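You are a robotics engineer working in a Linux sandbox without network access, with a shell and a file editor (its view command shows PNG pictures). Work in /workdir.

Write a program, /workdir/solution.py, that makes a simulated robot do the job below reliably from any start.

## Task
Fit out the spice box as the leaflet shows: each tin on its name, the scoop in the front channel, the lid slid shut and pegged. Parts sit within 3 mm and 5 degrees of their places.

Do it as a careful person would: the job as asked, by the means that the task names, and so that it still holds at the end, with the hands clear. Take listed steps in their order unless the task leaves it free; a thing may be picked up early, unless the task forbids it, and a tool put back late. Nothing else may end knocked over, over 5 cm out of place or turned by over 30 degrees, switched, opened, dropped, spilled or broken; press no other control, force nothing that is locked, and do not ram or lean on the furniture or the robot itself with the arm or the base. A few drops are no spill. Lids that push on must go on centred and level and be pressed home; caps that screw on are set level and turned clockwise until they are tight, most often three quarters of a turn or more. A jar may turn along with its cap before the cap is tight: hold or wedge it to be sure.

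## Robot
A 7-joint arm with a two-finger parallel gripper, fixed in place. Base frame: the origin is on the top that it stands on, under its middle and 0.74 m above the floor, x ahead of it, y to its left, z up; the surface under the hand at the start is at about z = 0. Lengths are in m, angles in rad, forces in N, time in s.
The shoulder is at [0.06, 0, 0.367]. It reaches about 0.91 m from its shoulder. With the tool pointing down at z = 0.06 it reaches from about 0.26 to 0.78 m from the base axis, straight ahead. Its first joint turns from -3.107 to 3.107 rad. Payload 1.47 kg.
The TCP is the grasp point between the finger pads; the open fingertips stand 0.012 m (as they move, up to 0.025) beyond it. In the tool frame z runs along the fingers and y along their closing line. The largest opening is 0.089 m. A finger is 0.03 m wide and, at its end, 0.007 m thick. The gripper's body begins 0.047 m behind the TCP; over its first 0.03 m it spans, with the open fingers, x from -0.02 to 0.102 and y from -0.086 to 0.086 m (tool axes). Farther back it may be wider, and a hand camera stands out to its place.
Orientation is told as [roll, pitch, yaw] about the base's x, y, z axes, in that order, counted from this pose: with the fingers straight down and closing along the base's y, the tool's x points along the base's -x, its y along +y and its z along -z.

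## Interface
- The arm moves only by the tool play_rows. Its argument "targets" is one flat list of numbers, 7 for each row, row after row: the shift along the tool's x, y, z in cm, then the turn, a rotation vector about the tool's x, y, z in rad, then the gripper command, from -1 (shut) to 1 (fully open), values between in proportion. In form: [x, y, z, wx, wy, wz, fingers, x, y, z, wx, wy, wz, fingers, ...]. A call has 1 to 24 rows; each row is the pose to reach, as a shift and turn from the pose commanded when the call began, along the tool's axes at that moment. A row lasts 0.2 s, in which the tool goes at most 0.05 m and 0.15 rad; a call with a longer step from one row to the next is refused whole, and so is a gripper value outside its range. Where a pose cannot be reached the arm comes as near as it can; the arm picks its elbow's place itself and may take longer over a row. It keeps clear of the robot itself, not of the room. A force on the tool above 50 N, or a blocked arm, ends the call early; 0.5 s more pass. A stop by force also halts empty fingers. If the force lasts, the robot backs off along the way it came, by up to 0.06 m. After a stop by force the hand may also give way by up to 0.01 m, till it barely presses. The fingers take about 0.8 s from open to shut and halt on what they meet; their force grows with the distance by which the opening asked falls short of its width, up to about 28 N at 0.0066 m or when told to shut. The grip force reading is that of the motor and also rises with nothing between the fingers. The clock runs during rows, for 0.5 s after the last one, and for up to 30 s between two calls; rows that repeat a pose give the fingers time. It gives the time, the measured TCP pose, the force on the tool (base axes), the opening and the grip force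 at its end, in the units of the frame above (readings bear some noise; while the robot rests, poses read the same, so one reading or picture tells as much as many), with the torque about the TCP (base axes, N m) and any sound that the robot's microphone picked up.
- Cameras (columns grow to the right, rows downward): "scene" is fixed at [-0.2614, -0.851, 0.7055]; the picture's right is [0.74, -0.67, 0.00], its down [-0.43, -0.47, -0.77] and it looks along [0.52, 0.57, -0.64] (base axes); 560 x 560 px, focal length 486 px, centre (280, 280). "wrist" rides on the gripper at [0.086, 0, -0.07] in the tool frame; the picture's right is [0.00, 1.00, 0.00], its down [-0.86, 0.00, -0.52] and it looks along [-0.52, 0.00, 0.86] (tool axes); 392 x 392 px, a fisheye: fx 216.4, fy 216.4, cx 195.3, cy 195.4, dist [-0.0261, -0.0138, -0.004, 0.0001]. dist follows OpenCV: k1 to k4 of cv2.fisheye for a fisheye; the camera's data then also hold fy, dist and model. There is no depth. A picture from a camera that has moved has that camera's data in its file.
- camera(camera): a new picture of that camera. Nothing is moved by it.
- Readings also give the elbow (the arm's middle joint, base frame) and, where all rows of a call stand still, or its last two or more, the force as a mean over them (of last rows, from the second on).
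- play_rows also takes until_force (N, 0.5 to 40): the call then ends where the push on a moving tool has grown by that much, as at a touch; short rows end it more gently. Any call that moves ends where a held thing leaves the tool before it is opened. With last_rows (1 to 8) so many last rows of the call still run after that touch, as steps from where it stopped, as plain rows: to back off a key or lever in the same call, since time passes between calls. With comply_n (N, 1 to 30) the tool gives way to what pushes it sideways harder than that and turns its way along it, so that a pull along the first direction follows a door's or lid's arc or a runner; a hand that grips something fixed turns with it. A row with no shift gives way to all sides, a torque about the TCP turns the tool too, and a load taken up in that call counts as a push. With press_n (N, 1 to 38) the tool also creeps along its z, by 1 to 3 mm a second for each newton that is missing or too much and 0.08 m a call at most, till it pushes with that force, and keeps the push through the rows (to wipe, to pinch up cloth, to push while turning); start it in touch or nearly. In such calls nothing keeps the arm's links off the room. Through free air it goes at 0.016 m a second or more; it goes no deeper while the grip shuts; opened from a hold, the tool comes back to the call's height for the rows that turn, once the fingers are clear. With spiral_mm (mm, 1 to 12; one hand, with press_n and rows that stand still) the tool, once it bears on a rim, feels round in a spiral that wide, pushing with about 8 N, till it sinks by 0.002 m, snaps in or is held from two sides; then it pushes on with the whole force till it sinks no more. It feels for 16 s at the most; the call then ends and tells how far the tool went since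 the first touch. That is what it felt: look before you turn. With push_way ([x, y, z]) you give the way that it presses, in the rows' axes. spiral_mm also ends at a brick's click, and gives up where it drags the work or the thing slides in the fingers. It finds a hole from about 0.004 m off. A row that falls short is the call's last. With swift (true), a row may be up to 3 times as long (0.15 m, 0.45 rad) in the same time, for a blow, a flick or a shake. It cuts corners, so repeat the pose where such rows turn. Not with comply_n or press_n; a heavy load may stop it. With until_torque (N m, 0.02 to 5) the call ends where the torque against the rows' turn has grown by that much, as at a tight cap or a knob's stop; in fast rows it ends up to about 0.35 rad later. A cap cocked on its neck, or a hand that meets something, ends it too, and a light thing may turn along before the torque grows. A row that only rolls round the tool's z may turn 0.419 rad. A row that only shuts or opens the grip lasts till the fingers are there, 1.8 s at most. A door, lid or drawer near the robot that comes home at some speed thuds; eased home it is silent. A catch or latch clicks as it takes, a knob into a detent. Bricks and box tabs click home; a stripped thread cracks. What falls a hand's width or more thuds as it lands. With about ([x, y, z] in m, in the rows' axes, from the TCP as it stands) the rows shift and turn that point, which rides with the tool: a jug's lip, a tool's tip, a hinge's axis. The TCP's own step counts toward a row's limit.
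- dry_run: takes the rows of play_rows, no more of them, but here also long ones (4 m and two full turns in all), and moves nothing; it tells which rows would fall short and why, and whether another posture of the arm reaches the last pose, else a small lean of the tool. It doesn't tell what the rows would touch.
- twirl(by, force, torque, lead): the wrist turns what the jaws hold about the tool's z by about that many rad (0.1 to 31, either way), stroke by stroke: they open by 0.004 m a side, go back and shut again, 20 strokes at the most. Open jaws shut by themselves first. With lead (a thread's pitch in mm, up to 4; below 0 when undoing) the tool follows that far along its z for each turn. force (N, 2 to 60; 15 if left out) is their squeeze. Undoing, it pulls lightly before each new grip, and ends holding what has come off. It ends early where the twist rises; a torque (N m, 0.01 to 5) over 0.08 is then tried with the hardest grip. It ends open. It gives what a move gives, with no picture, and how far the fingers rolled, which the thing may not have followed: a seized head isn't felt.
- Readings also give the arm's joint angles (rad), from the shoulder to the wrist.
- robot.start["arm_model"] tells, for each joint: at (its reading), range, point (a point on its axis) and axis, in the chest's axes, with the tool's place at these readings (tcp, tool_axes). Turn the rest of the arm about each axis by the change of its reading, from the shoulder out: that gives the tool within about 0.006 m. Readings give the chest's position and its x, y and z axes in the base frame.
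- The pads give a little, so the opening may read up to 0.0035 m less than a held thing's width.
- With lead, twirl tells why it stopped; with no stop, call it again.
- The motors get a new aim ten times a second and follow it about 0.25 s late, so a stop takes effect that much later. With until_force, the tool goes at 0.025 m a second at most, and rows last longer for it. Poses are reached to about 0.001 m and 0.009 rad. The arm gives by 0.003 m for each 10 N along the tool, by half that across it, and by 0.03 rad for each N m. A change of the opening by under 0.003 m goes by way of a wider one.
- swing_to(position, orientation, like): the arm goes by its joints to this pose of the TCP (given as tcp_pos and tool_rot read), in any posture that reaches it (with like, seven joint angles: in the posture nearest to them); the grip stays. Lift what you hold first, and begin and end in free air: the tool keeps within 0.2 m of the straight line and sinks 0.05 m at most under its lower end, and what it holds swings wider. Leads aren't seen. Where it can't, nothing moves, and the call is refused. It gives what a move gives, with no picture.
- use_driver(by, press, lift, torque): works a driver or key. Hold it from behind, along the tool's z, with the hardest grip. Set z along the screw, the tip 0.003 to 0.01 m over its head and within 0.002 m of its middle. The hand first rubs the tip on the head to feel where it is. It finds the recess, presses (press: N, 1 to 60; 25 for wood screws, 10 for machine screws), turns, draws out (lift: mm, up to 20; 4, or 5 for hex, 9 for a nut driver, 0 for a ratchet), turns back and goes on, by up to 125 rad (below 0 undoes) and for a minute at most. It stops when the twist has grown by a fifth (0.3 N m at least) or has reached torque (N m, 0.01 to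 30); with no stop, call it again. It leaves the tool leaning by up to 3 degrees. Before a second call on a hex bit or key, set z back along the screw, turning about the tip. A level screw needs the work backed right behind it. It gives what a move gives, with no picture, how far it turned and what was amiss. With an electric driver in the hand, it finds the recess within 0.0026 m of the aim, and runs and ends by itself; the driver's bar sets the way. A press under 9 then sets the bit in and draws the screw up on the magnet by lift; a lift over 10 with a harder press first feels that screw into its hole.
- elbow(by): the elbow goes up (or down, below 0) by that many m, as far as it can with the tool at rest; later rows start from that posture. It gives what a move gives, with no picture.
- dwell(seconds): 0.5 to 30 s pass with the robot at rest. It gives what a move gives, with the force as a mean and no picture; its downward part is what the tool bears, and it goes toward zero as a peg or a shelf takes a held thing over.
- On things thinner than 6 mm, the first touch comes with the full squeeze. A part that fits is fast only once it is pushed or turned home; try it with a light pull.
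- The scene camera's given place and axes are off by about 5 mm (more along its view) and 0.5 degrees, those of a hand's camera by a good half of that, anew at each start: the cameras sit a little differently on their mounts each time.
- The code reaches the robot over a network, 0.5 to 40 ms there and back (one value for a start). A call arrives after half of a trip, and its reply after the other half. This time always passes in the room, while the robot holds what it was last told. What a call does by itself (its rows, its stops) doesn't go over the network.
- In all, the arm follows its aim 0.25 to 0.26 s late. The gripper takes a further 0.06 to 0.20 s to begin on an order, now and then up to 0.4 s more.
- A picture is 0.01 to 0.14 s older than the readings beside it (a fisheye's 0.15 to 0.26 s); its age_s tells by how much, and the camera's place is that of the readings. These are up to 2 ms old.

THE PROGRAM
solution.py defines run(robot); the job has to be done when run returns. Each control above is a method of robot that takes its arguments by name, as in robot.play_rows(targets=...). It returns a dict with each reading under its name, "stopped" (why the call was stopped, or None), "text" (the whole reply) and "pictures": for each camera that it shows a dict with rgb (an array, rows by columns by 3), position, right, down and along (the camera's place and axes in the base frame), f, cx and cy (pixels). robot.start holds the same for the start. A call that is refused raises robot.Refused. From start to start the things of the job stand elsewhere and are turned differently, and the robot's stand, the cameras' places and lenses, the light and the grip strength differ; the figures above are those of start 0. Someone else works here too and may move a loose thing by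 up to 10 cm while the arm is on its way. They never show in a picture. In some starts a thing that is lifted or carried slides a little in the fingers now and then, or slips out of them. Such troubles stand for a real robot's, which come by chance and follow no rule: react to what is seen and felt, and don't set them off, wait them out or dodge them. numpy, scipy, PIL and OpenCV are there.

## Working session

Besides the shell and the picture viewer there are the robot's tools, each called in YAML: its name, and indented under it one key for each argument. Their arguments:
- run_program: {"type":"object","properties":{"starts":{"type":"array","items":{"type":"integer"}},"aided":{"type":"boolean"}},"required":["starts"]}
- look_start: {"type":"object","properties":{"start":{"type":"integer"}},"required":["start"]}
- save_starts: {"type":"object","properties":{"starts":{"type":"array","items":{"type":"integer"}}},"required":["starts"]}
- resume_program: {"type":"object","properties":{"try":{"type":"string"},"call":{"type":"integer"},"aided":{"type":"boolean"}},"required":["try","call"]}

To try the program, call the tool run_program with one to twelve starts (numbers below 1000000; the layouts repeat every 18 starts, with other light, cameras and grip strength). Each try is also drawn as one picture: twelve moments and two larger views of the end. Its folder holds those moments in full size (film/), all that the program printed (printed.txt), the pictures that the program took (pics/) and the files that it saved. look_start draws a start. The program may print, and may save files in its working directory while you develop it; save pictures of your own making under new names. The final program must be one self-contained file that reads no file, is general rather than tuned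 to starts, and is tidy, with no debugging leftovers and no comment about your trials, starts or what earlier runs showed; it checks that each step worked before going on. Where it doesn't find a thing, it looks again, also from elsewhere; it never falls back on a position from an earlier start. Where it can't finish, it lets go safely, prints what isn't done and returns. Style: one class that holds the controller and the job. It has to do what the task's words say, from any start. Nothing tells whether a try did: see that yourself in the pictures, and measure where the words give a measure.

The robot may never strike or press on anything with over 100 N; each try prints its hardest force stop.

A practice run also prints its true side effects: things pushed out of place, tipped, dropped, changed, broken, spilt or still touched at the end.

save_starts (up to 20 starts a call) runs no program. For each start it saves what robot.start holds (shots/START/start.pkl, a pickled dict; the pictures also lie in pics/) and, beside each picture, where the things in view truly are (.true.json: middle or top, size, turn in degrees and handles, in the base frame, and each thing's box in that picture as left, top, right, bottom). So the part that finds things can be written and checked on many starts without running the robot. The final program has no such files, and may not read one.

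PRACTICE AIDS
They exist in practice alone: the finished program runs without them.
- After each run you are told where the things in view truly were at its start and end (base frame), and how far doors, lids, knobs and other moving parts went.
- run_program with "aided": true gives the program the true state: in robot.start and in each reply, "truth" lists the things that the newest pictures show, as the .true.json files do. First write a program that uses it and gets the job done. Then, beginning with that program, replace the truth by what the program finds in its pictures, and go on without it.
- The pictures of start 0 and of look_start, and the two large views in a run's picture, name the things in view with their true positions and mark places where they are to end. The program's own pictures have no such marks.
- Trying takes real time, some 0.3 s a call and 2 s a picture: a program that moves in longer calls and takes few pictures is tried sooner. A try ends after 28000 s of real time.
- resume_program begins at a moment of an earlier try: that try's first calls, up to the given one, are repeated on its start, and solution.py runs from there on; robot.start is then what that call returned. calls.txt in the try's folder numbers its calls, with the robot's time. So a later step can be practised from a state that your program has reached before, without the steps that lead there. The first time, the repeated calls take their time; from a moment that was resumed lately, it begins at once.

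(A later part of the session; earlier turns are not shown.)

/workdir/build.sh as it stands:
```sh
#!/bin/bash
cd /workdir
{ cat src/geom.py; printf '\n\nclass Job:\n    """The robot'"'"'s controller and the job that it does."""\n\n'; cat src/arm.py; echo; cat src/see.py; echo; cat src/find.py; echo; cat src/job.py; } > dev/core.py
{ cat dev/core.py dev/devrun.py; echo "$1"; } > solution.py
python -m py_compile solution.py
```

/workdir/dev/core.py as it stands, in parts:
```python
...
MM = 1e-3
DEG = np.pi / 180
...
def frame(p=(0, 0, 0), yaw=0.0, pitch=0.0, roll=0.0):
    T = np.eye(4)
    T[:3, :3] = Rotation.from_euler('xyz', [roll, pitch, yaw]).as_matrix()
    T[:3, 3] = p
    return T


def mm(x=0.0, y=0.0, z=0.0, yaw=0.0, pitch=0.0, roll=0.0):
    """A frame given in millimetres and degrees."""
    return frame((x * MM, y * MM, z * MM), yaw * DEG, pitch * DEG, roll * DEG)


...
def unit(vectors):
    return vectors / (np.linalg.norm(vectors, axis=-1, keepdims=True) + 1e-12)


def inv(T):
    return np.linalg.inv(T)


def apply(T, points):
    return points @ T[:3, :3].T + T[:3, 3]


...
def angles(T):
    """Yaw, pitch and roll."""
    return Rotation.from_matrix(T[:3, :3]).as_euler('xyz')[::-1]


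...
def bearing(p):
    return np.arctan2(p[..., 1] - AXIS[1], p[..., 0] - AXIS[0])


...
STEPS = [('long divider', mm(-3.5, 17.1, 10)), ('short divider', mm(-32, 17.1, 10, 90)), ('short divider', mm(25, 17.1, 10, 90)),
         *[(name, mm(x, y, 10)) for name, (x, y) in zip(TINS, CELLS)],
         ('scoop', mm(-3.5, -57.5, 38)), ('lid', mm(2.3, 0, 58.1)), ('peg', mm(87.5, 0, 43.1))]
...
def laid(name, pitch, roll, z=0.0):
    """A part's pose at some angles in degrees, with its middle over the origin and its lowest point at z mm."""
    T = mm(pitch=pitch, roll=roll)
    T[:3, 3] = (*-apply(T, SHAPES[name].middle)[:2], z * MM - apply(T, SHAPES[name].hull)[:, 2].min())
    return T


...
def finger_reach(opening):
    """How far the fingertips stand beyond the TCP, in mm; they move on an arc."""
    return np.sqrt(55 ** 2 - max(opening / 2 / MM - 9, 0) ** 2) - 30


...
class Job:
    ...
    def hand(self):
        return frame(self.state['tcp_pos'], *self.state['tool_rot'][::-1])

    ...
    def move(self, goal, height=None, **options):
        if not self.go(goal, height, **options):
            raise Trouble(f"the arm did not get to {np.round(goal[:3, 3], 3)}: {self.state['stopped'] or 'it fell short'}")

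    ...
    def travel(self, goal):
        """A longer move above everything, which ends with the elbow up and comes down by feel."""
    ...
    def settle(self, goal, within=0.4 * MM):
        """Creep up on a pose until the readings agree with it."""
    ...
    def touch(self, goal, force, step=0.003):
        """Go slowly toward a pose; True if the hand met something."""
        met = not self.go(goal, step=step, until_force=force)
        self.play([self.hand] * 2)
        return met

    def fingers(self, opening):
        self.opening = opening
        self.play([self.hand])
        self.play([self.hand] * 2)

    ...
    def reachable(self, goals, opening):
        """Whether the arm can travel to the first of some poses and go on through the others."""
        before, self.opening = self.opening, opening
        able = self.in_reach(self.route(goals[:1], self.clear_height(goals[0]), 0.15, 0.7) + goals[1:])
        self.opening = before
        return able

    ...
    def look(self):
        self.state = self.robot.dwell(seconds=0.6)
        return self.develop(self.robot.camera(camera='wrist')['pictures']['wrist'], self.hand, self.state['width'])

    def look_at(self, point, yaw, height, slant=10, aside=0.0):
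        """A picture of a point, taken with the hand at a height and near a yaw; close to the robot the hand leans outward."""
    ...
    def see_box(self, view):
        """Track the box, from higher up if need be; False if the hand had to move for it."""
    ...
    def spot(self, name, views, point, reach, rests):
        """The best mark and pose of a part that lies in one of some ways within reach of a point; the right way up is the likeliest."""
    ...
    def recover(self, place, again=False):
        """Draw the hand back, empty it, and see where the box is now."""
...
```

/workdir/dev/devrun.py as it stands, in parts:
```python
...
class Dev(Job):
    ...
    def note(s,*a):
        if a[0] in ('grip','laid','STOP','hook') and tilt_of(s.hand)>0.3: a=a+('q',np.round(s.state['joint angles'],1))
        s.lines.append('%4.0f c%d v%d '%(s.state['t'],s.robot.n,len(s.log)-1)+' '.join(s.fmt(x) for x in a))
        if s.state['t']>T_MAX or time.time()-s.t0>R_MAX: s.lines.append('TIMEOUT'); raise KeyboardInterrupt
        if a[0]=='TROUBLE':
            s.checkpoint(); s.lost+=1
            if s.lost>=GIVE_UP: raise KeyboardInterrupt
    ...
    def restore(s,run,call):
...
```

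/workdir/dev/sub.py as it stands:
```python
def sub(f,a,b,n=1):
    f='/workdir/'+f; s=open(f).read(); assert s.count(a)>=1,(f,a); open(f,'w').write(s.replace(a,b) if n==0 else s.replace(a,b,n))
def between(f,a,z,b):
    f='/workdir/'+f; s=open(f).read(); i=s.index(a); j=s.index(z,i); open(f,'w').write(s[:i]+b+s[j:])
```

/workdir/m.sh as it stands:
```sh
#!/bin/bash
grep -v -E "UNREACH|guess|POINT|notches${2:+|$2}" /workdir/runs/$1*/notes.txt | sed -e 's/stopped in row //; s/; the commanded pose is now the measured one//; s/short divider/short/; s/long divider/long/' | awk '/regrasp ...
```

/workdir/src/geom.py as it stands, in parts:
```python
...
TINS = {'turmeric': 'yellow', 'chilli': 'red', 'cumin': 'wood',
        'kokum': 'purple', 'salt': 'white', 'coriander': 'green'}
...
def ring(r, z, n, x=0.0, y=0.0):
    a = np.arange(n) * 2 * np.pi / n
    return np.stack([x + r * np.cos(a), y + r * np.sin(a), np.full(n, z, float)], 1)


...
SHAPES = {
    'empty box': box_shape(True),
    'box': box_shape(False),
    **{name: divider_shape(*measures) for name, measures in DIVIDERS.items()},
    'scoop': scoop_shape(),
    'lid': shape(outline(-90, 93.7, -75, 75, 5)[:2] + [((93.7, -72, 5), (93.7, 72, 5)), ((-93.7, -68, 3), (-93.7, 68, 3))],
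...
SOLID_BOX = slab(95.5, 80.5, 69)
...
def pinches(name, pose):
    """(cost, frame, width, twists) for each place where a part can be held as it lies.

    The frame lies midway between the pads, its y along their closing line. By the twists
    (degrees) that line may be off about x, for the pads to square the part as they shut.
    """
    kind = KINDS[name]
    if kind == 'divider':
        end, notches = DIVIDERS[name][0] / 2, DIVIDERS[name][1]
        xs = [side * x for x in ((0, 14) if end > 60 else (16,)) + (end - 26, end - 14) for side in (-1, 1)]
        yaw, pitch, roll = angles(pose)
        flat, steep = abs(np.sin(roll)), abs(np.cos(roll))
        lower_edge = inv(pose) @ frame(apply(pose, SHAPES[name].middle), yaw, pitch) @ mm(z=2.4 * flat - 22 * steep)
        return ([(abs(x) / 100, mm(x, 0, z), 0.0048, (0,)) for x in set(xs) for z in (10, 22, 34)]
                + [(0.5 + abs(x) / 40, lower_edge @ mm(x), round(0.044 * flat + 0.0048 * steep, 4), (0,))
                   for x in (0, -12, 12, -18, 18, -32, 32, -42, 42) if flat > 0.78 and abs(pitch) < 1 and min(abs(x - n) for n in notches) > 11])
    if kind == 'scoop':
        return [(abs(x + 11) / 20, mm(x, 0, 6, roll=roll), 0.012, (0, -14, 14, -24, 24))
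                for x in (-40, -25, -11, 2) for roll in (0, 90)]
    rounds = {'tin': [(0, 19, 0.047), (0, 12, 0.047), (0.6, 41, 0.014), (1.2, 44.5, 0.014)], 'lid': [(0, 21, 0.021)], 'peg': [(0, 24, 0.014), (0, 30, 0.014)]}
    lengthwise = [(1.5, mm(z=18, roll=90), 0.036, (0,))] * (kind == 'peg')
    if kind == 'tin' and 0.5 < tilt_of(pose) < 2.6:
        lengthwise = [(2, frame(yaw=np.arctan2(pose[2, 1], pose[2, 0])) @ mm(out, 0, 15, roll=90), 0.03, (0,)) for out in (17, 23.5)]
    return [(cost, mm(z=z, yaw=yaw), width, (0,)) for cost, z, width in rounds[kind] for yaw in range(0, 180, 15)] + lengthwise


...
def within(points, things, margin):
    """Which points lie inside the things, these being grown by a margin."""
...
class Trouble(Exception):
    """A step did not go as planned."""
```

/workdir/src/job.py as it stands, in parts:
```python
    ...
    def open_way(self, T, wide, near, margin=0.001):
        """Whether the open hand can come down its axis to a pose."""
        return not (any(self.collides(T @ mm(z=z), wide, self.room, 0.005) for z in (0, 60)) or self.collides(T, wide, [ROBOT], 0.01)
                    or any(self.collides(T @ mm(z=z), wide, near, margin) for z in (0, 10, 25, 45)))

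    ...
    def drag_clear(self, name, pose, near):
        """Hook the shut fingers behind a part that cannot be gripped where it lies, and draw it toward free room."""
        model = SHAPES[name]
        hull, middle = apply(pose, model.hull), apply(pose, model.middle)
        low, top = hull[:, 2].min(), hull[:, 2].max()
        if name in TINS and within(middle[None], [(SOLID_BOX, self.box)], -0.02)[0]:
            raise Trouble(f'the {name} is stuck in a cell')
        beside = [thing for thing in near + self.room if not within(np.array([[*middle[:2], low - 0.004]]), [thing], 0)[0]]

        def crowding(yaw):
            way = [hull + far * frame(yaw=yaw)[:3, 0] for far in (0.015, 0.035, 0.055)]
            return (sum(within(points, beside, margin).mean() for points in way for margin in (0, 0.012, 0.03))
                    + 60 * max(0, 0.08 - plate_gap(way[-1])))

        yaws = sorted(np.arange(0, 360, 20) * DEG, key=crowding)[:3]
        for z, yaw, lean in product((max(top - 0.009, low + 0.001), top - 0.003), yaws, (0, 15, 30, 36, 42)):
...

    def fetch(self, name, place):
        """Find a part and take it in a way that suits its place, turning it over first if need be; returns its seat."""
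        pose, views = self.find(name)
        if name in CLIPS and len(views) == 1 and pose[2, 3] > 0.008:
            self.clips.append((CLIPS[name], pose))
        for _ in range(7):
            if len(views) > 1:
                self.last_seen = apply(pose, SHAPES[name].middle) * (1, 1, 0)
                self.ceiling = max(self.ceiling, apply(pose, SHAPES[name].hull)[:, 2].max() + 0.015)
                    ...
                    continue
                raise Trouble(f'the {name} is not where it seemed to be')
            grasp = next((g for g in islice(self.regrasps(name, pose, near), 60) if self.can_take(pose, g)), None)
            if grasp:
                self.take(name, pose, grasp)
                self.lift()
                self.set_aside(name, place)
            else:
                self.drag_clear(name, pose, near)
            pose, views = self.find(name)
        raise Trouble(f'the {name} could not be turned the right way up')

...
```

View /workdir/v/a.png

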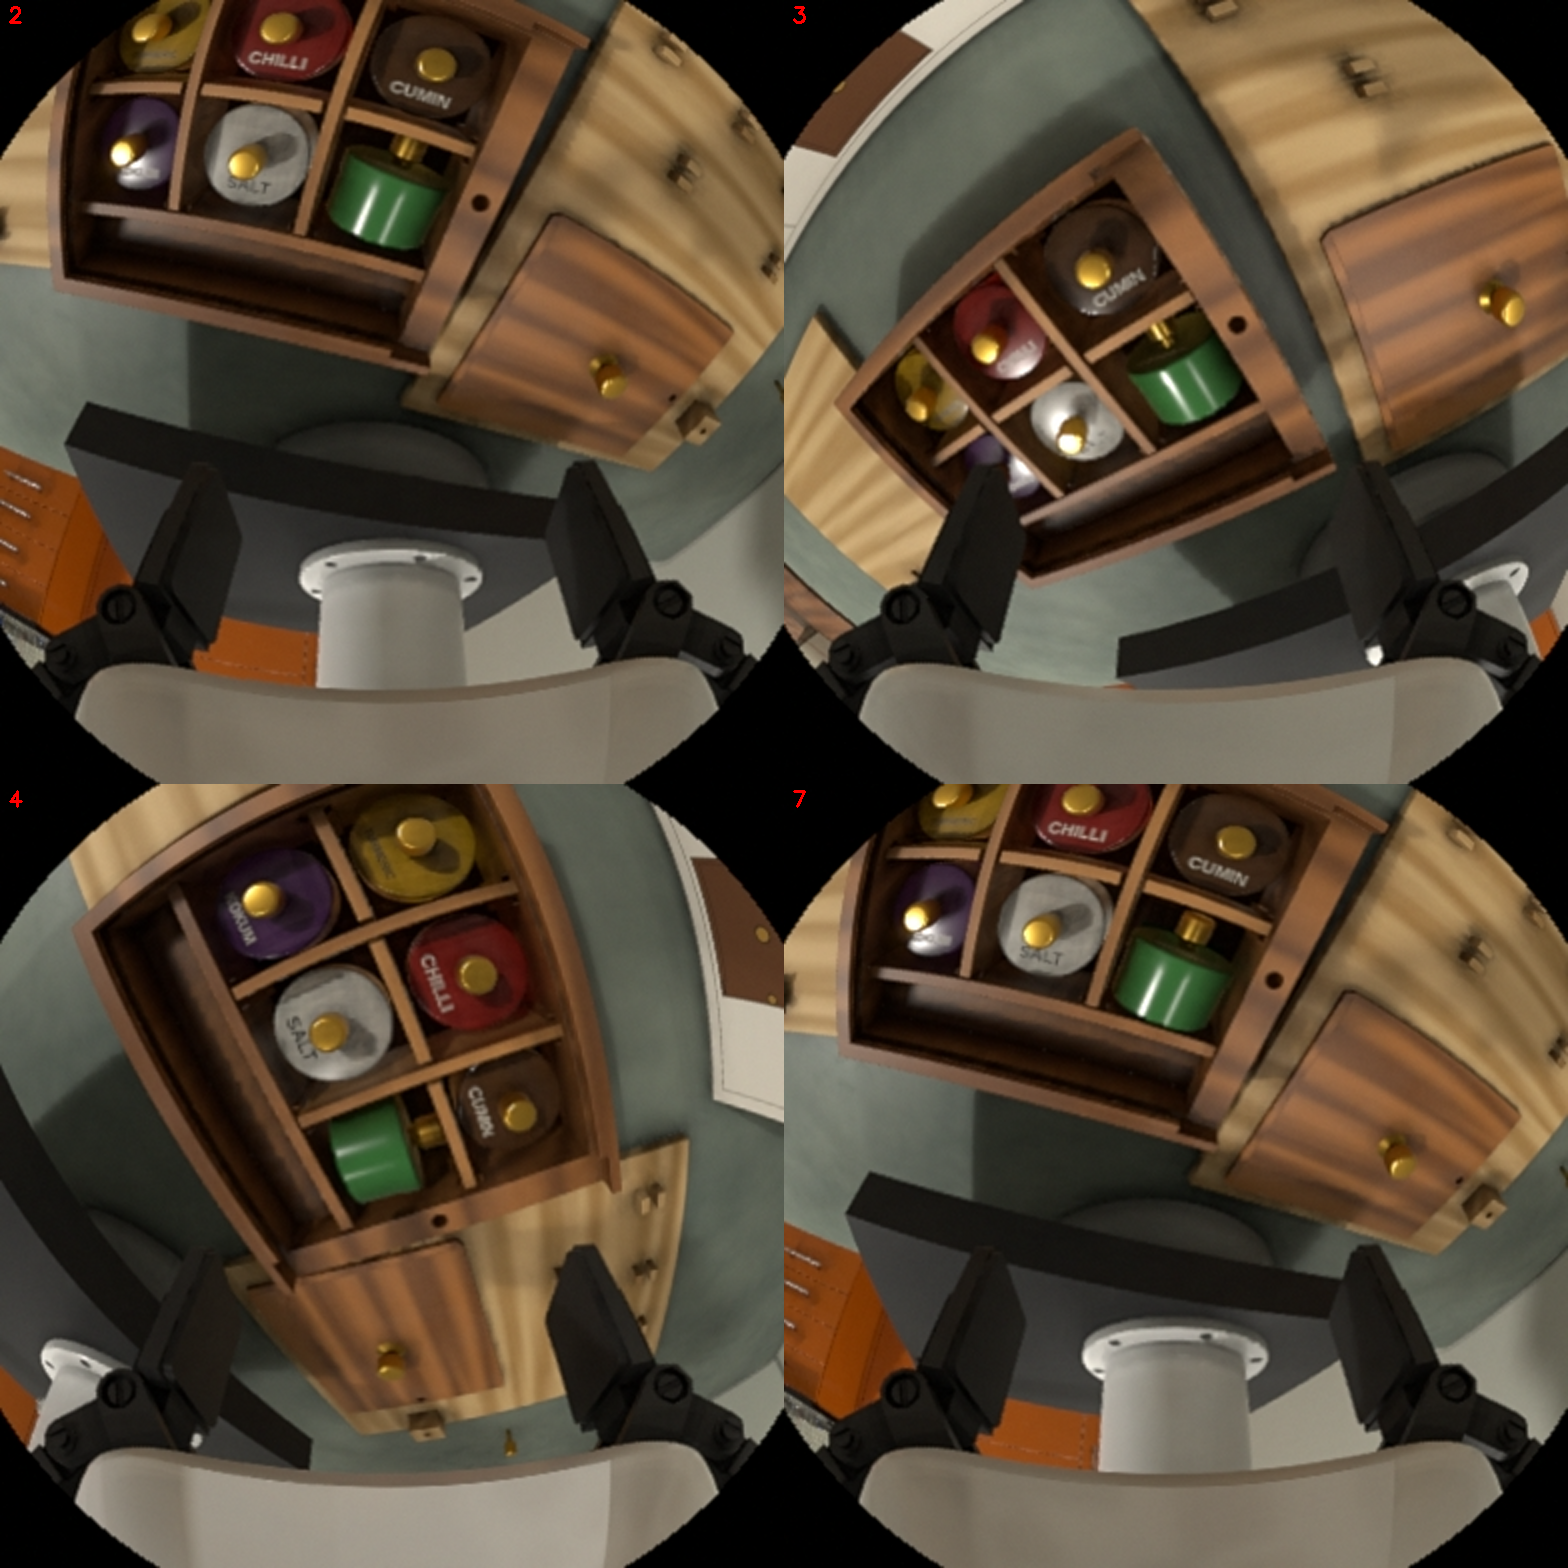

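```bash
cd /workdir && cat > dev/exp7.py <<'EOF'

def run(robot):
    J=Dev(robot); *R,_=RESUME[min(RESUME,key=lambda t:abs(t-robot.start['t']))]
    try:
        J.restore(*R); name,place=STEPS[len(J.fitted)]; point=J.last_seen; J.recover(place)
        point=apply(J.box,np.array(POINT[name])*MM)
        for roll,shut,rise in VARIANTS:
            J.see_box(J.look_at(J.box[:3,3],angles(J.hand)[0],0.22,5)); point=apply(J.box,np.array(POINT[name])*MM)
            views=[J.look_at(point,bearing(point)+turn*DEG,z,slant) for turn,z,slant in ((180,0.17,3),(130,0.14,27),(230,0.14,27))]
            mark,T=J.spot(name,views,point,0.02,[laid(name,90,0,10)])
            axis=unit(T[:3,2]*(1,1,0)); C=T[:3,3]+(0,0,0.0235); wide=0.037
            F=frame(C,np.arctan2(axis[1],axis[0])-np.pi/2)@mm(roll=-roll)@mm(0,wide/2/MM-2.5,finger_reach(wide)-3)
            goal=min((F,F@mm(yaw=180)),key=J.strain); J.opening=wide
            J.travel(goal@mm(z=50)); J.settle(goal@mm(z=10))
            met=J.touch(goal@mm(z=-4),2,0.001); J.note('met',met,inv(goal)@J.hand,J.state['ft_force'])
            J.move(mm(z=rise)@J.hand,rest=1)
            J.fingers(shut); J.note('VAR',roll,shut,rise,'w',J.state['width'],J.state['finger_force'],inv(goal)@J.hand,J.state['ft_force'])
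            if J.state['width']>0.025:
                for k in range(3):
                    J.touch(mm(z=6)@J.hand,8,0.002); J.note(' up',J.state['width'],J.state['finger_force'],J.state['ft_force'])
                J.look(); J.note('truth',[t for t in J.log[-1]['truth'] if name in t['name']])
                J.touch(mm(z=-18)@J.hand,3,0.002)
            J.fingers(wide); J.move(J.hand@mm(z=40))
    except Exception as e:
        J.lines.append(traceback.format_exc()); print('EXC',repr(e)[:200])
    open('notes.txt','w').write('\n'.join(J.lines)+'\n'); pickle.dump(J.log,open('log.pkl','wb'))
POINT={'coriander':(54,-11,33),'turmeric':(-60,-11,33)}
EOF
./build.sh ""; { cat dev/core.py dev/devrun.py dev/exp7.py; echo "RESUME={327:('043_start59',220,4),745:('043_start55',507,9)}; VARIANTS=[(0,0.028,0),(10,0.029,0),(0,0.025,0),(10,0.0,0.3),(0,0.0,0)]"; } > solution.py
```

```text
(no output)
```

resume_program:
  try: "043_start55"
  call: 507
  aided: true

```text
start 55: the program ran to its end; ended at 978 s after 178 calls; force stops 0; side effects: none; picture: runs/052_start55/film.png
truly, at the start (base frame, m): spice box middle [0.296, 0.128, 0.035], turned -90.0 degrees; long divider middle [0.353, -0.13, 0.032], turned -93.0 degrees; short divider middle [0.417, -0.063, 0.032], turned -93.0 degrees; short divider middle [0.409, -0.203, 0.032], turned -93.0 degrees; turmeric tin middle [0.297, 0.386, 0.033], turned -72.0 degrees; chilli tin middle [0.385, 0.308, 0.033], turned -90.0 degrees; cumin tin middle [0.293, 0.468, 0.033], turned -81.0 degrees; kokum tin middle [0.381, 0.377, 0.033], turned -120.0 degrees; salt tin middle [0.3, 0.304, 0.033], turned -63.0 degrees; coriander tin middle [0.378, 0.471, 0.033], turned -108.0 degrees; spice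 scoop middle [0.212, 0.383, 0.022], turned -88.0 degrees; sliding lid middle [0.217, -0.099, 0.024], turned -93.0 degrees; lid peg middle [0.269, -0.336, 0.018], turned -102.0 degrees; divider board middle [0.288, -0.127, 0.016], turned -93.0 degrees
truly, at the end (base frame, m): spice box middle [0.287, 0.128, 0.035], turned -94.0 degrees; long divider middle [0.305, 0.131, 0.032], turned 86.0 degrees; short divider middle [0.303, 0.102, 0.032], turned -4.0 degrees; short divider middle [0.306, 0.159, 0.032], turned -4.0 degrees; turmeric tin middle [0.336, 0.186, 0.033], turned -93.0 degrees; chilli tin middle [0.334, 0.13, 0.033], turned -93.0 degrees; cumin tin middle [0.33, 0.073, 0.033], turned -93.0 degrees; kokum tin middle [0.279, 0.188, 0.033], turned -94.0 degrees; salt tin middle [0.277, 0.132, 0.033], turned -94.0 degrees; coriander tin middle [0.276, 0.074, 0.04], turned -99.0 degrees; spice scoop middle [0.212, 0.383, 0.022], turned -88.0 degrees; sliding lid middle [0.217, -0.099, 0.024], turned -93.0 degrees; divider board middle [0.288, -0.127, 0.016], turned -93.0 degrees; tin board middle [0.307, 0.387, 0.008], turned -88.0 degrees; spice box leaflet middle [0.582, 0.225, 0.133], turned -92.0 degrees
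```

```bash
cd /workdir && cut -c1-200 runs/052*/notes.txt
```

```text
 767 c524 v4 spot coriander 0.62 <264.6 75.5 33.4|0.0 90.0 3.9>
 780 c532 v4 met True <-0.5 -0.2 0.1|-0.0 0.2 -0.2> [0.1, -0.5, 0.4]
 783 c535 v4 VAR 0 0.028 0 w 0.0289 1.9 <-0.4 -0.2 0.6|-0.0 0.2 -0.3> [0.9, 0.4, 2.0]
 785 c537 v4  up 0.0283 0.1 [-0.2, 0.3, 0.8]
 787 c539 v4  up 0.0283 0.1 [0.9, 0.8, -0.1]
 789 c541 v4  up 0.0283 0.1 [0.1, -0.1, -0.6]
 790 c543 v5 truth [{'name': 'coriander tin', 'centre': [0.288, 0.072, 0.033], 'size': [0.047, 0.047, 0.046], 'yaw': -93.0, 'tilt': 90, 'foot_top_z': [0.005, 0.061]}]
 816 c561 v9 spot coriander 0.61 <264.3 75.2 33.4|0.0 90.0 3.4>
 828 c569 v9 met True <0.4 1.1 1.3|-0.1 -0.1 -0.2> [0.0, 0.4, -0.2]
 831 c572 v9 VAR 10 0.029 0 w 0.0293 0.6 <0.4 1.0 1.5|0.4 -0.2 -0.2> [-0.5, 0.4, 1.4]
 833 c574 v9  up 0.0289 0.1 [-0.3, -1.0, -0.4]
 835 c576 v9  up 0.0289 0.0 [0.9, 0.2, -0.2]
 837 c578 v9  up 0.0289 0.1 [0.8, -0.6, -1.2]
 838 c580 v10 truth [{'name': 'coriander tin', 'centre': [0.287, 0.072, 0.033], 'size': [0.047, 0.047, 0.046], 'yaw': -93.0, 'tilt': 90, 'foot_top_z': [0.005, 0.061]}]
 863 c597 v14 spot coriander 0.6 <264.6 75.0 33.4|0.0 90.0 2.9>
 873 c603 v14 met True <-0.3 -0.3 0.1|-0.1 0.4 -0.2> [0.8, 0.5, 0.1]
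 876 c606 v14 VAR 0 0.025 0 w 0.0279 9.6 <-0.2 0.3 1.3|-0.0 0.4 -0.3> [-1.1, -0.9, 4.5]
 878 c607 v14 STOP stopped in row 3: the held thing left the tool; the commanded pose is now the measured one <280.2 74.3 83.9|-93.0 0.4 -0.2>
 879 c608 v14  up 0.0254 0.1 [0.7, 0.5, -0.6]
 881 c610 v14  up 0.0254 0.2 [0.6, 0.5, -0.5]
 883 c612 v14  up 0.0254 0.1 [0.5, 0.0, -0.8]
 884 c614 v15 truth [{'name': 'coriander tin', 'centre': [0.287, 0.073, 0.033], 'size': [0.047, 0.047, 0.046], 'yaw': -93.0, 'tilt': 90, 'foot_top_z': [0.005, 0.061]}]
 909 c632 v19 spot coriander 0.61 <263.3 75.5 33.4|0.0 90.0 3.2>
 923 c641 v19 met True <-0.6 -0.7 -0.5|0.1 -0.3 -0.2> [-1.7, -0.7, 0.0]
 926 c644 v19 VAR 10 0.0 0.3 w 0.0283 27.7 <-1.0 -1.1 1.3|0.1 -0.3 -0.3> [-0.9, 0.3, 3.1]
 928 c646 v19  up 0.0005 22.3 [7.4, -0.4, 7.7]
 931 c648 v19  up 0.0005 22.6 [2.8, 1.6, 1.5]
 932 c649 v19 STOP stopped in row 3: the held thing left the tool; the commanded pose is now the measured one <281.8 75.4 88.1|-93.0 -0.2 -10.1>
 933 c650 v19  up 0.0005 21.7 [0.5, 0.7, -0.5]
 934 c652 v20 truth [{'name': 'coriander tin', 'centre': [0.284, 0.073, 0.04], 'size': [0.047, 0.047, 0.046], 'yaw': -97.0, 'tilt': 65, 'foot_top_z': [0.005, 0.075]}]
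 957 c669 v24 spot coriander 0.34 <248.9 79.7 33.4|0.0 90.0 3.8>
 972 c679 v24 met True <-0.8 0.1 2.0|0.2 -0.1 0.1> [1.2, 0.2, -0.3]
 975 c682 v24 VAR 0 0.0 0 w 0.0 21.8 <-2.5 6.3 9.2|0.2 0.4 1.2> [6.3, -0.9, 16.4]
```

```bash
cd /workdir && python - <<'EOF'
exec(open('/workdir/dev/sub.py').read())
sub('dev/exp7.py','''            J.move(mm(z=rise)@J.hand,rest=1)
            J.fingers(shut);''','''            J.fingers(shut); J.note('pre',J.state['width'],J.state['finger_force'],inv(goal)@J.hand,J.state['ft_force'])
            met=J.touch(J.hand@mm(z=-8),rise,0.001); J.note('met',met,inv(goal)@J.hand,J.state['ft_force'])
            J.fingers(0);''')
EOF
{ cat dev/core.py dev/devrun.py dev/exp7.py; echo "RESUME={327:('043_start59',220,4),745:('043_start55',507,9)}; VARIANTS=[(15,0.031,7),(8,0.03,7)]"; } > solution.py
```

```text
(no output)
```

resume_program:
  try: "043_start55"
  call: 507
  aided: true

```text
start 55: the program ran to its end; ended at 834 s after 72 calls; force stops 0; side effects: none; picture: runs/053_start55/film.png
truly, at the start (base frame, m): spice box middle [0.296, 0.128, 0.035], turned -90.0 degrees; long divider middle [0.353, -0.13, 0.032], turned -93.0 degrees; short divider middle [0.417, -0.063, 0.032], turned -93.0 degrees; short divider middle [0.409, -0.203, 0.032], turned -93.0 degrees; turmeric tin middle [0.297, 0.386, 0.033], turned -72.0 degrees; chilli tin middle [0.385, 0.308, 0.033], turned -90.0 degrees; cumin tin middle [0.293, 0.468, 0.033], turned -81.0 degrees; kokum tin middle [0.381, 0.377, 0.033], turned -120.0 degrees; salt tin middle [0.3, 0.304, 0.033], turned -63.0 degrees; coriander tin middle [0.378, 0.471, 0.033], turned -108.0 degrees; spice scoop middle [0.212, 0.383, 0.022], turned -88.0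 degrees; sliding lid middle [0.217, -0.099, 0.024], turned -93.0 degrees; lid peg middle [0.269, -0.336, 0.018], turned -102.0 degrees; divider board middle [0.288, -0.127, 0.016], turned -93.0 degrees
truly, at the end (base frame, m): spice box middle [0.292, 0.127, 0.035], turned -92.0 degrees; long divider middle [0.309, 0.131, 0.032], turned 88.0 degrees; short divider middle [0.308, 0.102, 0.032], turned -2.0 degrees; short divider middle [0.31, 0.159, 0.032], turned -2.0 degrees; turmeric tin middle [0.339, 0.187, 0.033], turned -92.0 degrees; chilli tin middle [0.338, 0.131, 0.033], turned -91.0 degrees; cumin tin middle [0.336, 0.073, 0.033], turned -91.0 degrees; kokum tin middle [0.282, 0.188, 0.033], turned -92.0 degrees; salt tin middle [0.281, 0.132, 0.033], turned -92.0 degrees; coriander tin middle [0.282, 0.074, 0.04], turned -98.0 degrees; spice scoop middle [0.212, 0.383, 0.022], turned -88.0 degrees; sliding lid middle [0.217, -0.099, 0.024], turned -93.0 degrees; lid peg middle [0.269, -0.336, 0.018], turned -102.0 degrees; divider board middle [0.288, -0.127, 0.016], turned -93.0 degrees; spice box leaflet middle [0.582, 0.225, 0.133], turned -92.0 degrees; tin board middle [0.307, 0.387, 0.008], turned -88.0 degrees
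```

```bash
cd /workdir && cut -c1-200 runs/053*/notes.txt
```

```text
 766 c524 v4 spot coriander 0.57 <264.6 75.5 33.4|0.0 90.0 4.2>
 775 c529 v4 met True <-0.5 -0.2 5.2|-0.1 -0.2 0.2> [-0.3, -0.7, 1.5]
 777 c531 v4 pre 0.0315 0.1 <-0.5 -0.2 5.2|-0.1 -0.2 0.2> [-0.8, -0.3, -0.3]
 779 c533 v4 met True <-0.6 0.4 5.0|-0.1 -0.2 0.3> [-0.8, 0.3, 1.4]
 781 c535 v4 VAR 15 0.031 7 w 0.0 20.9 <-0.9 3.3 7.8|-0.1 -0.1 0.8> [3.3, -0.6, 3.6]
 801 c551 v8 spot coriander 0.52 <257.7 76.3 33.4|0.0 90.0 3.1>
 815 c560 v8 met True <-1.3 -0.2 -0.2|-0.1 -0.2 -0.1> [0.3, 0.6, 0.7]
 817 c562 v8 pre 0.0299 0.4 <-1.3 0.5 0.7|-0.1 -0.1 -0.1> [-0.3, -0.1, 3.3]
 819 c564 v8 met True <-1.4 0.7 0.9|-0.1 -0.2 -0.1> [0.5, -0.2, 0.9]
 821 c566 v8 VAR 8 0.03 7 w 0.0276 27.9 <-1.7 0.6 1.9|-0.1 -0.2 -0.4> [-0.4, 0.3, 3.9]
 823 c568 v8  up 0.0 21.7 [8.1, -0.4, 11.5]
 825 c570 v8 STOP stopped in row 1: the held thing left the tool; the commanded pose is now the measured one <281.1 76.3 87.7|-93.1 0.0 -7.4>
 825 c570 v8  up 0.0 23.0 [1.7, 0.1, 0.0]
 827 c572 v8  up 0.0 22.4 [-0.1, -0.7, -0.3]
 828 c574 v9 truth [{'name': 'coriander tin', 'centre': [0.282, 0.074, 0.04], 'size': [0.047, 0.047, 0.046], 'yaw': -98.0, 'tilt': 64, 'foot_top_z': [0.005, 0.075]}]
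```

```bash
cd /workdir && python - <<'EOF'
exec(open('/workdir/dev/sub.py').read())
between('dev/exp7.py','''            J.fingers(shut); J.note('pre''',''' J.note('VAR''','''            J.move(mm(z=rise)@J.hand,rest=1); J.fingers(shut);''')
EOF
{ cat dev/core.py dev/devrun.py dev/exp7.py; echo "RESUME={327:('043_start59',220,4),745:('043_start55',507,9)}; VARIANTS=[(8,0.0268,-0.5),(8,0.0255,-1),(5,0.024,-1.5),(8,0.024,-1.5)]"; } > solution.py
```

```text
(no output)
```

resume_program:
  try: "043_start55"
  call: 507
  aided: true

```text
start 55: the program ran to its end; ended at 930 s after 141 calls; force stops 0; side effects: none; picture: runs/054_start55/film.png
truly, at the start (base frame, m): spice box middle [0.296, 0.128, 0.035], turned -90.0 degrees; long divider middle [0.353, -0.13, 0.032], turned -93.0 degrees; short divider middle [0.417, -0.063, 0.032], turned -93.0 degrees; short divider middle [0.409, -0.203, 0.032], turned -93.0 degrees; turmeric tin middle [0.297, 0.386, 0.033], turned -72.0 degrees; chilli tin middle [0.385, 0.308, 0.033], turned -90.0 degrees; cumin tin middle [0.293, 0.468, 0.033], turned -81.0 degrees; kokum tin middle [0.381, 0.377, 0.033], turned -120.0 degrees; salt tin middle [0.3, 0.304, 0.033], turned -63.0 degrees; coriander tin middle [0.378, 0.471, 0.033], turned -108.0 degrees; spice scoop middle [0.212, 0.383, 0.022], turned -88.0 degrees; sliding lid middle [0.217, -0.099, 0.024], turned -93.0 degrees; lid peg middle [0.269, -0.336, 0.018], turned -102.0 degrees; divider board middle [0.288, -0.127, 0.016], turned -93.0 degrees
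truly, at the end (base frame, m): spice box middle [0.296, 0.128, 0.035], turned -90.0 degrees; long divider middle [0.314, 0.132, 0.032], turned 90.0 degrees; short divider middle [0.313, 0.104, 0.032], turned 0.0 degrees; short divider middle [0.314, 0.161, 0.032], turned 0.0 degrees; turmeric tin middle [0.341, 0.19, 0.033], turned -90.0 degrees; chilli tin middle [0.342, 0.133, 0.033], turned -89.0 degrees; cumin tin middle [0.342, 0.075, 0.033], turned -90.0 degrees; kokum tin middle [0.284, 0.189, 0.033], turned -90.0 degrees; salt tin middle [0.285, 0.132, 0.033], turned -90.0 degrees; coriander tin middle [0.288, 0.072, 0.033], turned -93.0 degrees; spice scoop middle [0.212, 0.383, 0.022], turned -88.0 degrees; sliding lid middle [0.217, -0.099, 0.024], turned -93.0 degrees; lid peg middle [0.269, -0.336, 0.018], turned -102.0 degrees; divider board middle [0.288, -0.127, 0.016], turned -93.0 degrees; spice box leaflet middle [0.582, 0.225, 0.133], turned -92.0 degrees; tin board middle [0.307, 0.387, 0.008], turned -88.0 degrees
```

```bash
cd /workdir && cut -c1-200 runs/054*/notes.txt
```

```text
 766 c523 v4 spot coriander 0.62 <264.5 75.5 33.4|0.0 90.0 3.7>
 776 c529 v4 met True <-0.7 0.7 -0.3|-0.1 0.0 -0.0> [0.9, -0.2, 0.4]
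 779 c532 v4 VAR 8 0.0268 -0.5 w 0.0298 7.6 <-0.4 0.3 0.1|0.1 0.3 -0.3> [-0.7, -0.1, 2.2]
 781 c533 v4 STOP stopped in row 3: the held thing left the tool; the commanded pose is now the measured one <284.4 75.1 80.5|-93.8 0.3 -8.1>
 782 c534 v4  up 0.0265 0.0 [-0.9, -0.6, -0.4]
 784 c536 v4  up 0.0265 0.1 [0.5, 1.0, 0.2]
 786 c538 v4  up 0.0265 0.1 [-0.2, -0.4, 0.1]
 787 c540 v5 truth [{'name': 'coriander tin', 'centre': [0.287, 0.072, 0.033], 'size': [0.047, 0.047, 0.046], 'yaw': -94.0, 'tilt': 90, 'foot_top_z': [0.005, 0.061]}]
 811 c557 v9 spot coriander 0.59 <263.9 75.1 33.4|0.0 90.0 3.6>
 822 c563 v9 met True <-0.6 1.0 -0.4|-0.2 -0.1 -0.1> [-0.3, -0.4, -0.3]
 825 c566 v9 VAR 8 0.0255 -1 w 0.0291 10.5 <-0.5 0.5 0.4|-0.0 0.2 -0.2> [-3.2, 2.5, 7.7]
 826 c567 v9 STOP stopped in row 3: the held thing left the tool; the commanded pose is now the measured one <284.4 73.3 79.7|-93.8 0.1 -8.0>
 827 c568 v9  up 0.0247 0.1 [-0.4, -0.4, -0.3]
 829 c570 v9  up 0.0247 0.1 [-0.5, -0.4, 0.4]
 832 c572 v9  up 0.0247 0.0 [0.2, -0.2, 0.0]
 833 c574 v10 truth [{'name': 'coriander tin', 'centre': [0.288, 0.073, 0.033], 'size': [0.047, 0.047, 0.046], 'yaw': -94.0, 'tilt': 90, 'foot_top_z': [0.005, 0.061]}]
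 857 c592 v14 spot coriander 0.61 <264.1 75.8 33.4|0.0 90.0 3.7>
 868 c598 v14 met True <-0.8 -1.0 -0.2|0.2 -0.1 -0.3> [0.8, 0.9, -0.2]
 871 c601 v14 VAR 5 0.024 -1.5 w 0.0289 13.8 <-0.5 0.3 0.6|0.2 -0.0 -0.3> [-0.1, -0.5, 7.0]
 873 c602 v14 STOP stopped in row 3: the held thing left the tool; the commanded pose is now the measured one <281.4 75.1 80.6|-93.5 -0.0 -5.2>
 874 c603 v14  up 0.023 0.0 [0.7, -0.4, 0.0]
 876 c605 v14  up 0.023 0.0 [-0.2, 0.5, -0.1]
 878 c607 v14  up 0.023 0.1 [0.3, 0.2, 0.4]
 879 c609 v15 truth [{'name': 'coriander tin', 'centre': [0.284, 0.073, 0.033], 'size': [0.047, 0.047, 0.046], 'yaw': -93.0, 'tilt': 90, 'foot_top_z': [0.005, 0.061]}]
 903 c626 v19 spot coriander 0.56 <260.2 75.7 33.4|0.0 90.0 3.8>
 914 c632 v19 met True <-1.4 1.8 0.0|0.1 0.2 -0.2> [-0.2, -0.9, -0.3]
 917 c635 v19 VAR 8 0.024 -1.5 w 0.0291 13.9 <-1.5 0.5 0.5|-0.0 0.1 -0.6> [-3.0, -0.7, 8.9]
 918 c636 v19 STOP stopped in row 3: the held thing left the tool; the commanded pose is now the measured one <280.8 75.9 79.1|-93.7 0.3 -8.1>
 919 c637 v19  up 0.0236 0.0 [0.1, 0.3, 0.5]
 922 c639 v19  up 0.0233 0.0 [-0.7, -0.1, -0.6]
 924 c641 v19  up 0.0233 0.1 [0.4, -0.7, -0.5]
 925 c643 v20 truth [{'name': 'coriander tin', 'centre': [0.288, 0.072, 0.033], 'size': [0.047, 0.047, 0.046], 'yaw': -94.0, 'tilt': 90, 'foot_top_z': [0.005, 0.061]}]
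```

```bash
cd /workdir && cat > /tmp/e.py <<'EOF'
exec(open('/workdir/dev/sub.py').read())
f='src/job.py'
sub(f,'''        if name in TINS and within(middle[None], [(SOLID_BOX, self.box)], -0.02)[0]:
            raise Trouble(f'the {name} is stuck in a cell')
''','')
sub(f,'''    def fetch(self, name, place):''','''    def tip_up(self, name, pose, near):
        """Raise the knob of a tin that lies in a cell: one pad draws the upper rim of its top back and up."""
        rim = max(apply(pose, MM * ring(23.5, 30, 72)), key=itemgetter(2))
        start = frame(rim, np.arctan2(pose[1, 2], pose[0, 2]) - np.pi / 2)
        for depth, (wide, roll), gap in product((7, 5, 3.5), ((37, 8), (37, 14), (37, 2), (22, 16), (22, 24)), (3, 5, 7, 1.2)):
            hook = start @ mm(0, gap, -depth, roll=-roll) @ mm(0, -wide / 2, finger_reach(wide * MM))
            hook = min(hook, hook @ mm(yaw=180), key=self.strain)
            if self.open_way(hook, wide * MM, near + [(SHAPES[name], pose)], 0) and self.reachable([hook @ mm(z=50), hook], wide * MM):
                break
        else:
            raise Trouble(f'the {name} is stuck in a cell')
        self.opening = wide * MM
        self.travel(hook @ mm(z=50))
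        self.settle(hook @ mm(z=15))
        self.touch(hook, 2, 0.002)
        self.note('tip', depth, wide, roll, gap, inv(hook) @ self.hand)
        self.fingers(0)
        self.touch(mm(z=16) @ self.hand, 14, 0.002)
        self.fingers(wide * MM)
        self.move(self.hand @ mm(z=30), step=0.012)

    def fetch(self, name, place):''')
sub(f,'''            else:
                self.drag_clear(name, pose, near)''','''            elif name in TINS and within(apply(pose, SHAPES[name].middle)[None], [(SOLID_BOX, self.box)], -0.02)[0]:
                self.tip_up(name, pose, near)
            else:
                self.drag_clear(name, pose, near)''')
f='src/geom.py'
between(f,'''    if kind == 'tin' and 0.5 <''','''    return [(cost, mm(z=z, yaw=yaw)''','')
EOF
python /tmp/e.py; ./build.sh "GIVE_UP=6; T_MAX=3000; R_MAX=700; RESUME={534:('043_start58',376,7),486:('043_start64',330,6),327:('043_start59',220,4),745:('043_start55',507,9)}"
```

```text
(no output)
```

resume_program:
  try: "043_start55"
  call: 507
  aided: true

```text
start 55: the program ran to its end; ended at 1317 s after 284 calls; force stops 0; side effects: sp long is still touched; picture: runs/055_start55/film.png
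truly, at the start (base frame, m): spice box middle [0.296, 0.128, 0.035], turned -90.0 degrees; long divider middle [0.353, -0.13, 0.032], turned -93.0 degrees; short divider middle [0.417, -0.063, 0.032], turned -93.0 degrees; short divider middle [0.409, -0.203, 0.032], turned -93.0 degrees; turmeric tin middle [0.297, 0.386, 0.033], turned -72.0 degrees; chilli tin middle [0.385, 0.308, 0.033], turned -90.0 degrees; cumin tin middle [0.293, 0.468, 0.033], turned -81.0 degrees; kokum tin middle [0.381, 0.377, 0.033], turned -120.0 degrees; salt tin middle [0.3, 0.304, 0.033], turned -63.0 degrees; coriander tin middle [0.378, 0.471, 0.033], turned -108.0 degrees; spice scoop middle [0.212, 0.383, 0.022], turned -88.0 degrees; sliding lid middle [0.217, -0.099, 0.024], turned -93.0 degrees; lid peg middle [0.269, -0.336, 0.018], turned -102.0 degrees; divider board middle [0.288, -0.127, 0.016], turned -93.0 degrees
truly, at the end (base frame, m): spice box middle [0.289, 0.128, 0.035], turned -93.0 degrees; long divider middle [0.307, 0.131, 0.032], turned 87.0 degrees; short divider middle [0.305, 0.103, 0.032], turned -3.0 degrees; short divider middle [0.308, 0.159, 0.032], turned -3.0 degrees; turmeric tin middle [0.338, 0.187, 0.033], turned -92.0 degrees; chilli tin middle [0.336, 0.13, 0.033], turned -92.0 degrees; cumin tin middle [0.332, 0.073, 0.033], turned -93.0 degrees; kokum tin middle [0.28, 0.188, 0.033], turned -93.0 degrees; salt tin middle [0.279, 0.132, 0.033], turned -93.0 degrees; coriander tin middle [0.279, 0.079, 0.04], turned -98.0 degrees; spice scoop middle [0.212, 0.383, 0.022], turned -88.0 degrees; sliding lid middle [0.217, -0.099, 0.024], turned -93.0 degrees; divider board middle [0.288, -0.127, 0.016], turned -93.0 degrees; spice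 box leaflet middle [0.582, 0.225, 0.133], turned -92.0 degrees; tin board middle [0.307, 0.387, 0.008], turned -88.0 degrees
Mishap: the fingers met something on their way to the coriander.
Mishap: the fingers met something on their way to the coriander.
Mishap: the fingers met something on their way to the coriander.
Mishap: the fingers met something on their way to the coriander.
Mishap: the fingers met something on their way to the coriander.
Mishap: the fingers met something on their way to the coriander.
fitted 8
```

resume_program:
  try: "043_start59"
  call: 220
  aided: true

```text
start 59: the program ran to its end; ended at 940 s after 288 calls; force stops 0; side effects: none; picture: runs/056_start59/film.png
truly, at the start (base frame, m): spice box middle [0.274, 0.172, 0.035], turned -96.0 degrees; long divider middle [0.354, -0.086, 0.032], turned -90.0 degrees; short divider middle [0.415, -0.016, 0.032], turned -90.0 degrees; short divider middle [0.414, -0.156, 0.032], turned -90.0 degrees; turmeric tin middle [0.279, 0.457, 0.033], turned -57.0 degrees; chilli tin middle [0.384, 0.403, 0.033], turned -75.0 degrees; cumin tin middle [0.255, 0.536, 0.033], turned -66.0 degrees; kokum tin middle [0.36, 0.481, 0.033], turned -84.0 degrees; salt tin middle [0.303, 0.379, 0.033], turned -48.0 degrees; coriander tin middle [0.337, 0.56, 0.033], turned -93.0 degrees; spice scoop middle [0.212, 0.445, 0.021], turned 93.0 degrees; sliding lid middle [0.217, -0.061, 0.024], turned -90.0 degrees; lid peg middle [0.222, -0.281, 0.018], turned -67.0 degrees; spice box leaflet middle [0.566, 0.298, 0.133], turned -91.0 degrees; divider board middle [0.289, -0.085, 0.016], turned -90.0 degrees; tin board middle [0.289, 0.46, 0.008], turned -73.0 degrees
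truly, at the end (base frame, m): spice box middle [0.273, 0.159, 0.035], turned -95.0 degrees; long divider middle [0.291, 0.16, 0.032], turned 85.0 degrees; short divider middle [0.293, 0.189, 0.032], turned -5.0 degrees; short divider middle [0.288, 0.132, 0.032], turned -5.0 degrees; turmeric tin middle [0.269, 0.223, 0.04], turned -66.0 degrees; chilli tin middle [0.384, 0.403, 0.033], turned -75.0 degrees; cumin tin middle [0.255, 0.536, 0.033], turned -66.0 degrees; kokum tin middle [0.36, 0.481, 0.033], turned -84.0 degrees; salt tin middle [0.303, 0.379, 0.033], turned -48.0 degrees; coriander tin middle [0.337, 0.56, 0.033], turned -93.0 degrees; spice scoop middle [0.212, 0.445, 0.021], turned 93.0 degrees; sliding lid middle [0.216, -0.061, 0.024], turned -90.0 degrees; lid peg middle [0.222, -0.281, 0.018], turned -67.0 degrees; spice box leaflet middle [0.566, 0.298, 0.133], turned -91.0 degrees; divider board middle [0.288, -0.085, 0.016], turned -90.0 degrees; tin board middle [0.289, 0.46, 0.008], turned -73.0 degrees
Mishap: the hand did not get to [0.285 0.229 0.081]: stopped in row 3: the force on the tool changed by as much as was asked; the commanded pose now lies on the row's line, as far along as the tool got.
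Mishap: the turmeric is stuck in a cell.
Mishap: the fingers met something on their way to the turmeric.
Mishap: the fingers met something on their way to the turmeric.
fitted 3
```

```bash
cd /workdir && for r in 055 056; do ./m.sh $r "truth|spot" | head -40; done
```

```text
 770 c525 v4 inspect coriander 0.58 <264.4 75.6 32.4|-4.0 89.4 -0.0>
 794 c534 v4 tip 7 37 8 3 <1.1 0.7 0.1|-0.0 0.2 -0.3>
 818 c553 v8 inspect coriander 0.59 <261.1 78.7 33.4|0.0 90.0 3.1>
 853 c564 v8 tip 7 37 8 3 <0.4 0.1 -0.7|0.0 -0.1 0.0>
 878 c584 v12 inspect coriander 0.49 <260.5 80.3 32.0|-3.4 80.5 -0.0>
 903 c593 v15 inspect coriander 0.36 <251.5 80.4 35.0|164.4 77.1 180.0>
 925 c602 v18 inspect coriander 0.51 <260.6 80.5 32.3|-3.3 80.3 0.0>
 949 c609 v18 tip 7 37 8 3 <0.3 -0.3 -1.1|0.2 -0.0 0.0>
 953 c612 v18 STOP 7: the held thing left the tool <274.8 80.1 89.0|-93.1 0.0 -8.0>
 975 c628 v22 inspect coriander 0.35 <255.1 80.9 50.1|177.4 87.6 180.0>
 998 c639 v25 inspect coriander 0.51 <257.8 80.7 29.8|-3.5 65.1 -0.0>
 998 c639 v25 regrasp 2.6 <-11.6 0.0 55.9|180.0 70.0 -0.0> 0.014 0.0172 #1
1026 c646 v25 TROUBLE the fingers met something on their way to the coriander
1051 c666 v30 inspect coriander 0.54 <257.9 81.0 29.7|-3.7 65.1 0.0>
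1051 c666 v30 regrasp 3.7 <-19.3 0.0 56.6|180.0 20.0 0.0> 0.014 0.0172 #1
1088 c677 v30 TROUBLE the fingers met something on their way to the coriander
1114 c697 v35 inspect coriander 0.54 <257.7 80.7 29.6|-3.4 65.2 0.0>
1114 c697 v35 regrasp 6.3 <-11.3 0.0 64.9|180.0 60.0 -0.0> 0.014 0.0172 #1
1150 c708 v35 TROUBLE the fingers met something on their way to the coriander
1171 c725 v40 inspect coriander 0.55 <257.9 81.0 30.3|-3.2 65.3 0.0>
1171 c725 v40 regrasp 5.9 <-15.3 0.0 58.6|180.0 10.0 0.0> 0.014 0.0172 #1
1204 c734 v40 TROUBLE the fingers met something on their way to the coriander
1230 c754 v45 inspect coriander 0.53 <257.7 80.8 29.6|-3.4 65.5 0.0>
1230 c754 v45 regrasp 9.5 <-15.4 0.0 61.4|180.0 60.0 -0.0> 0.014 0.0172 #1
1266 c765 v45 TROUBLE the fingers met something on their way to the coriander
1287 c782 v50 inspect coriander 0.55 <257.5 80.7 29.5|-3.2 65.4 0.0>
1287 c785 v50 regrasp 12.3 <-14.2 0.0 58.2|180.0 70.0 -0.0> 0.014 0.0172 #4
1317 c791 v50 TROUBLE the fingers met something on their way to the coriander
 350 c238 v4 inspect turmeric 0.7 <267.8 211.7 33.5|89.4 89.1 0.0>
 382 c247 v4 tip 5 37 2 1.2 <-0.3 -0.4 0.4|0.1 0.0 0.2>
 386 c250 v4 STOP 5: the held thing left the tool <269.2 227.4 86.5|179.5 0.0 1.7>
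 407 c267 v8 inspect turmeric 0.45 <260.9 214.5 41.3|-163.4 38.7 -180.0>
 430 c276 v11 inspect turmeric 0.64 <266.3 208.3 30.9|90.2 72.1 0.0>
 461 c284 v11 tip 7 37 8 3 <-0.8 -0.3 -0.6|-0.3 0.1 0.3>
 465 c287 v11 STOP 5: the held thing left the tool <268.5 220.6 88.1|180.0 0.3 8.0>
 484 c305 v15 inspect turmeric 0.44 <261.9 207.6 55.6|-65.2 44.2 180.0>
 506 c314 v18 inspect turmeric 0.45 <275.0 197.0 40.7|100.8 79.7 0.0>
 528 c323 v21 inspect turmeric 0.41 <265.7 199.8 41.0|-92.6 86.9 180.0>
 556 c330 v21 tip 7 37 8 3 <-0.1 -0.7 0.7|0.2 -0.1 0.0>
 582 c351 v25 inspect turmeric 0.43 <271.1 216.8 53.5|-33.3 8.5 180.0>
 603 c360 v28 inspect turmeric 0.46 <277.0 249.4 46.9|82.9 79.8 -180.0>
 626 c370 v31 inspect turmeric 0.43 <273.9 210.0 59.6|-68.5 42.8 180.0>
 626 c370 v31 near peg <255.8 201.8 10.0|0.0 0.0 0.0>
 626 c370 v31 regrasp 3.7 <-16.6 4.5 17.1|-15.0 80.0 180.0> 0.047 0.0502 #1
 651 c375 v31 TROUBLE the hand did not get to [0.285 0.229 0.081]: 3: the force on the tool changed by as much as was asked; the commanded pose now lies on the row's line
 673 c393 v36 inspect turmeric 0.44 <273.3 212.0 47.6|-39.7 44.0 180.0>
 696 c402 v39 inspect turmeric 0.41 <272.3 199.1 51.8|88.6 85.5 -0.0>
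 720 c412 v42 inspect turmeric 0.41 <263.3 210.4 43.8|-99.6 36.9 -180.0>
 720 c412 v42 TROUBLE the turmeric is stuck in a cell
 759 c429 v47 inspect turmeric 0.4 <270.5 219.9 65.8|112.1 8.6 180.0>
 783 c439 v50 inspect turmeric 0.45 <296.3 213.4 45.4|174.9 82.7 0.0>
 805 c448 v53 inspect turmeric 0.44 <267.7 232.7 47.6|84.8 44.0 180.0>
 805 c448 v53 near peg <259.6 237.2 10.0|0.0 0.0 0.0>
 805 c448 v53 regrasp 8.6 <-24.9 0.0 46.8|180.0 -80.0 180.0> 0.014 0.0205 #1
 832 c454 v53 TROUBLE the fingers met something on their way to the turmeric
 855 c472 v58 inspect turmeric 0.44 <275.0 195.5 36.4|-78.3 89.0 -180.0>
 878 c481 v61 inspect turmeric 0.47 <289.0 205.3 31.8|174.5 83.3 0.0>
 900 c490 v64 inspect turmeric 0.42 <271.0 219.5 24.4|-114.0 6.5 0.0>
 900 c490 v64 regrasp 5.1 <-18.7 10.8 29.0|0.0 90.0 -150.0> 0.047 0.0535 #1
 929 c497 v64 TROUBLE the fingers met something on their way to the turmeric
TIMEOUT
```

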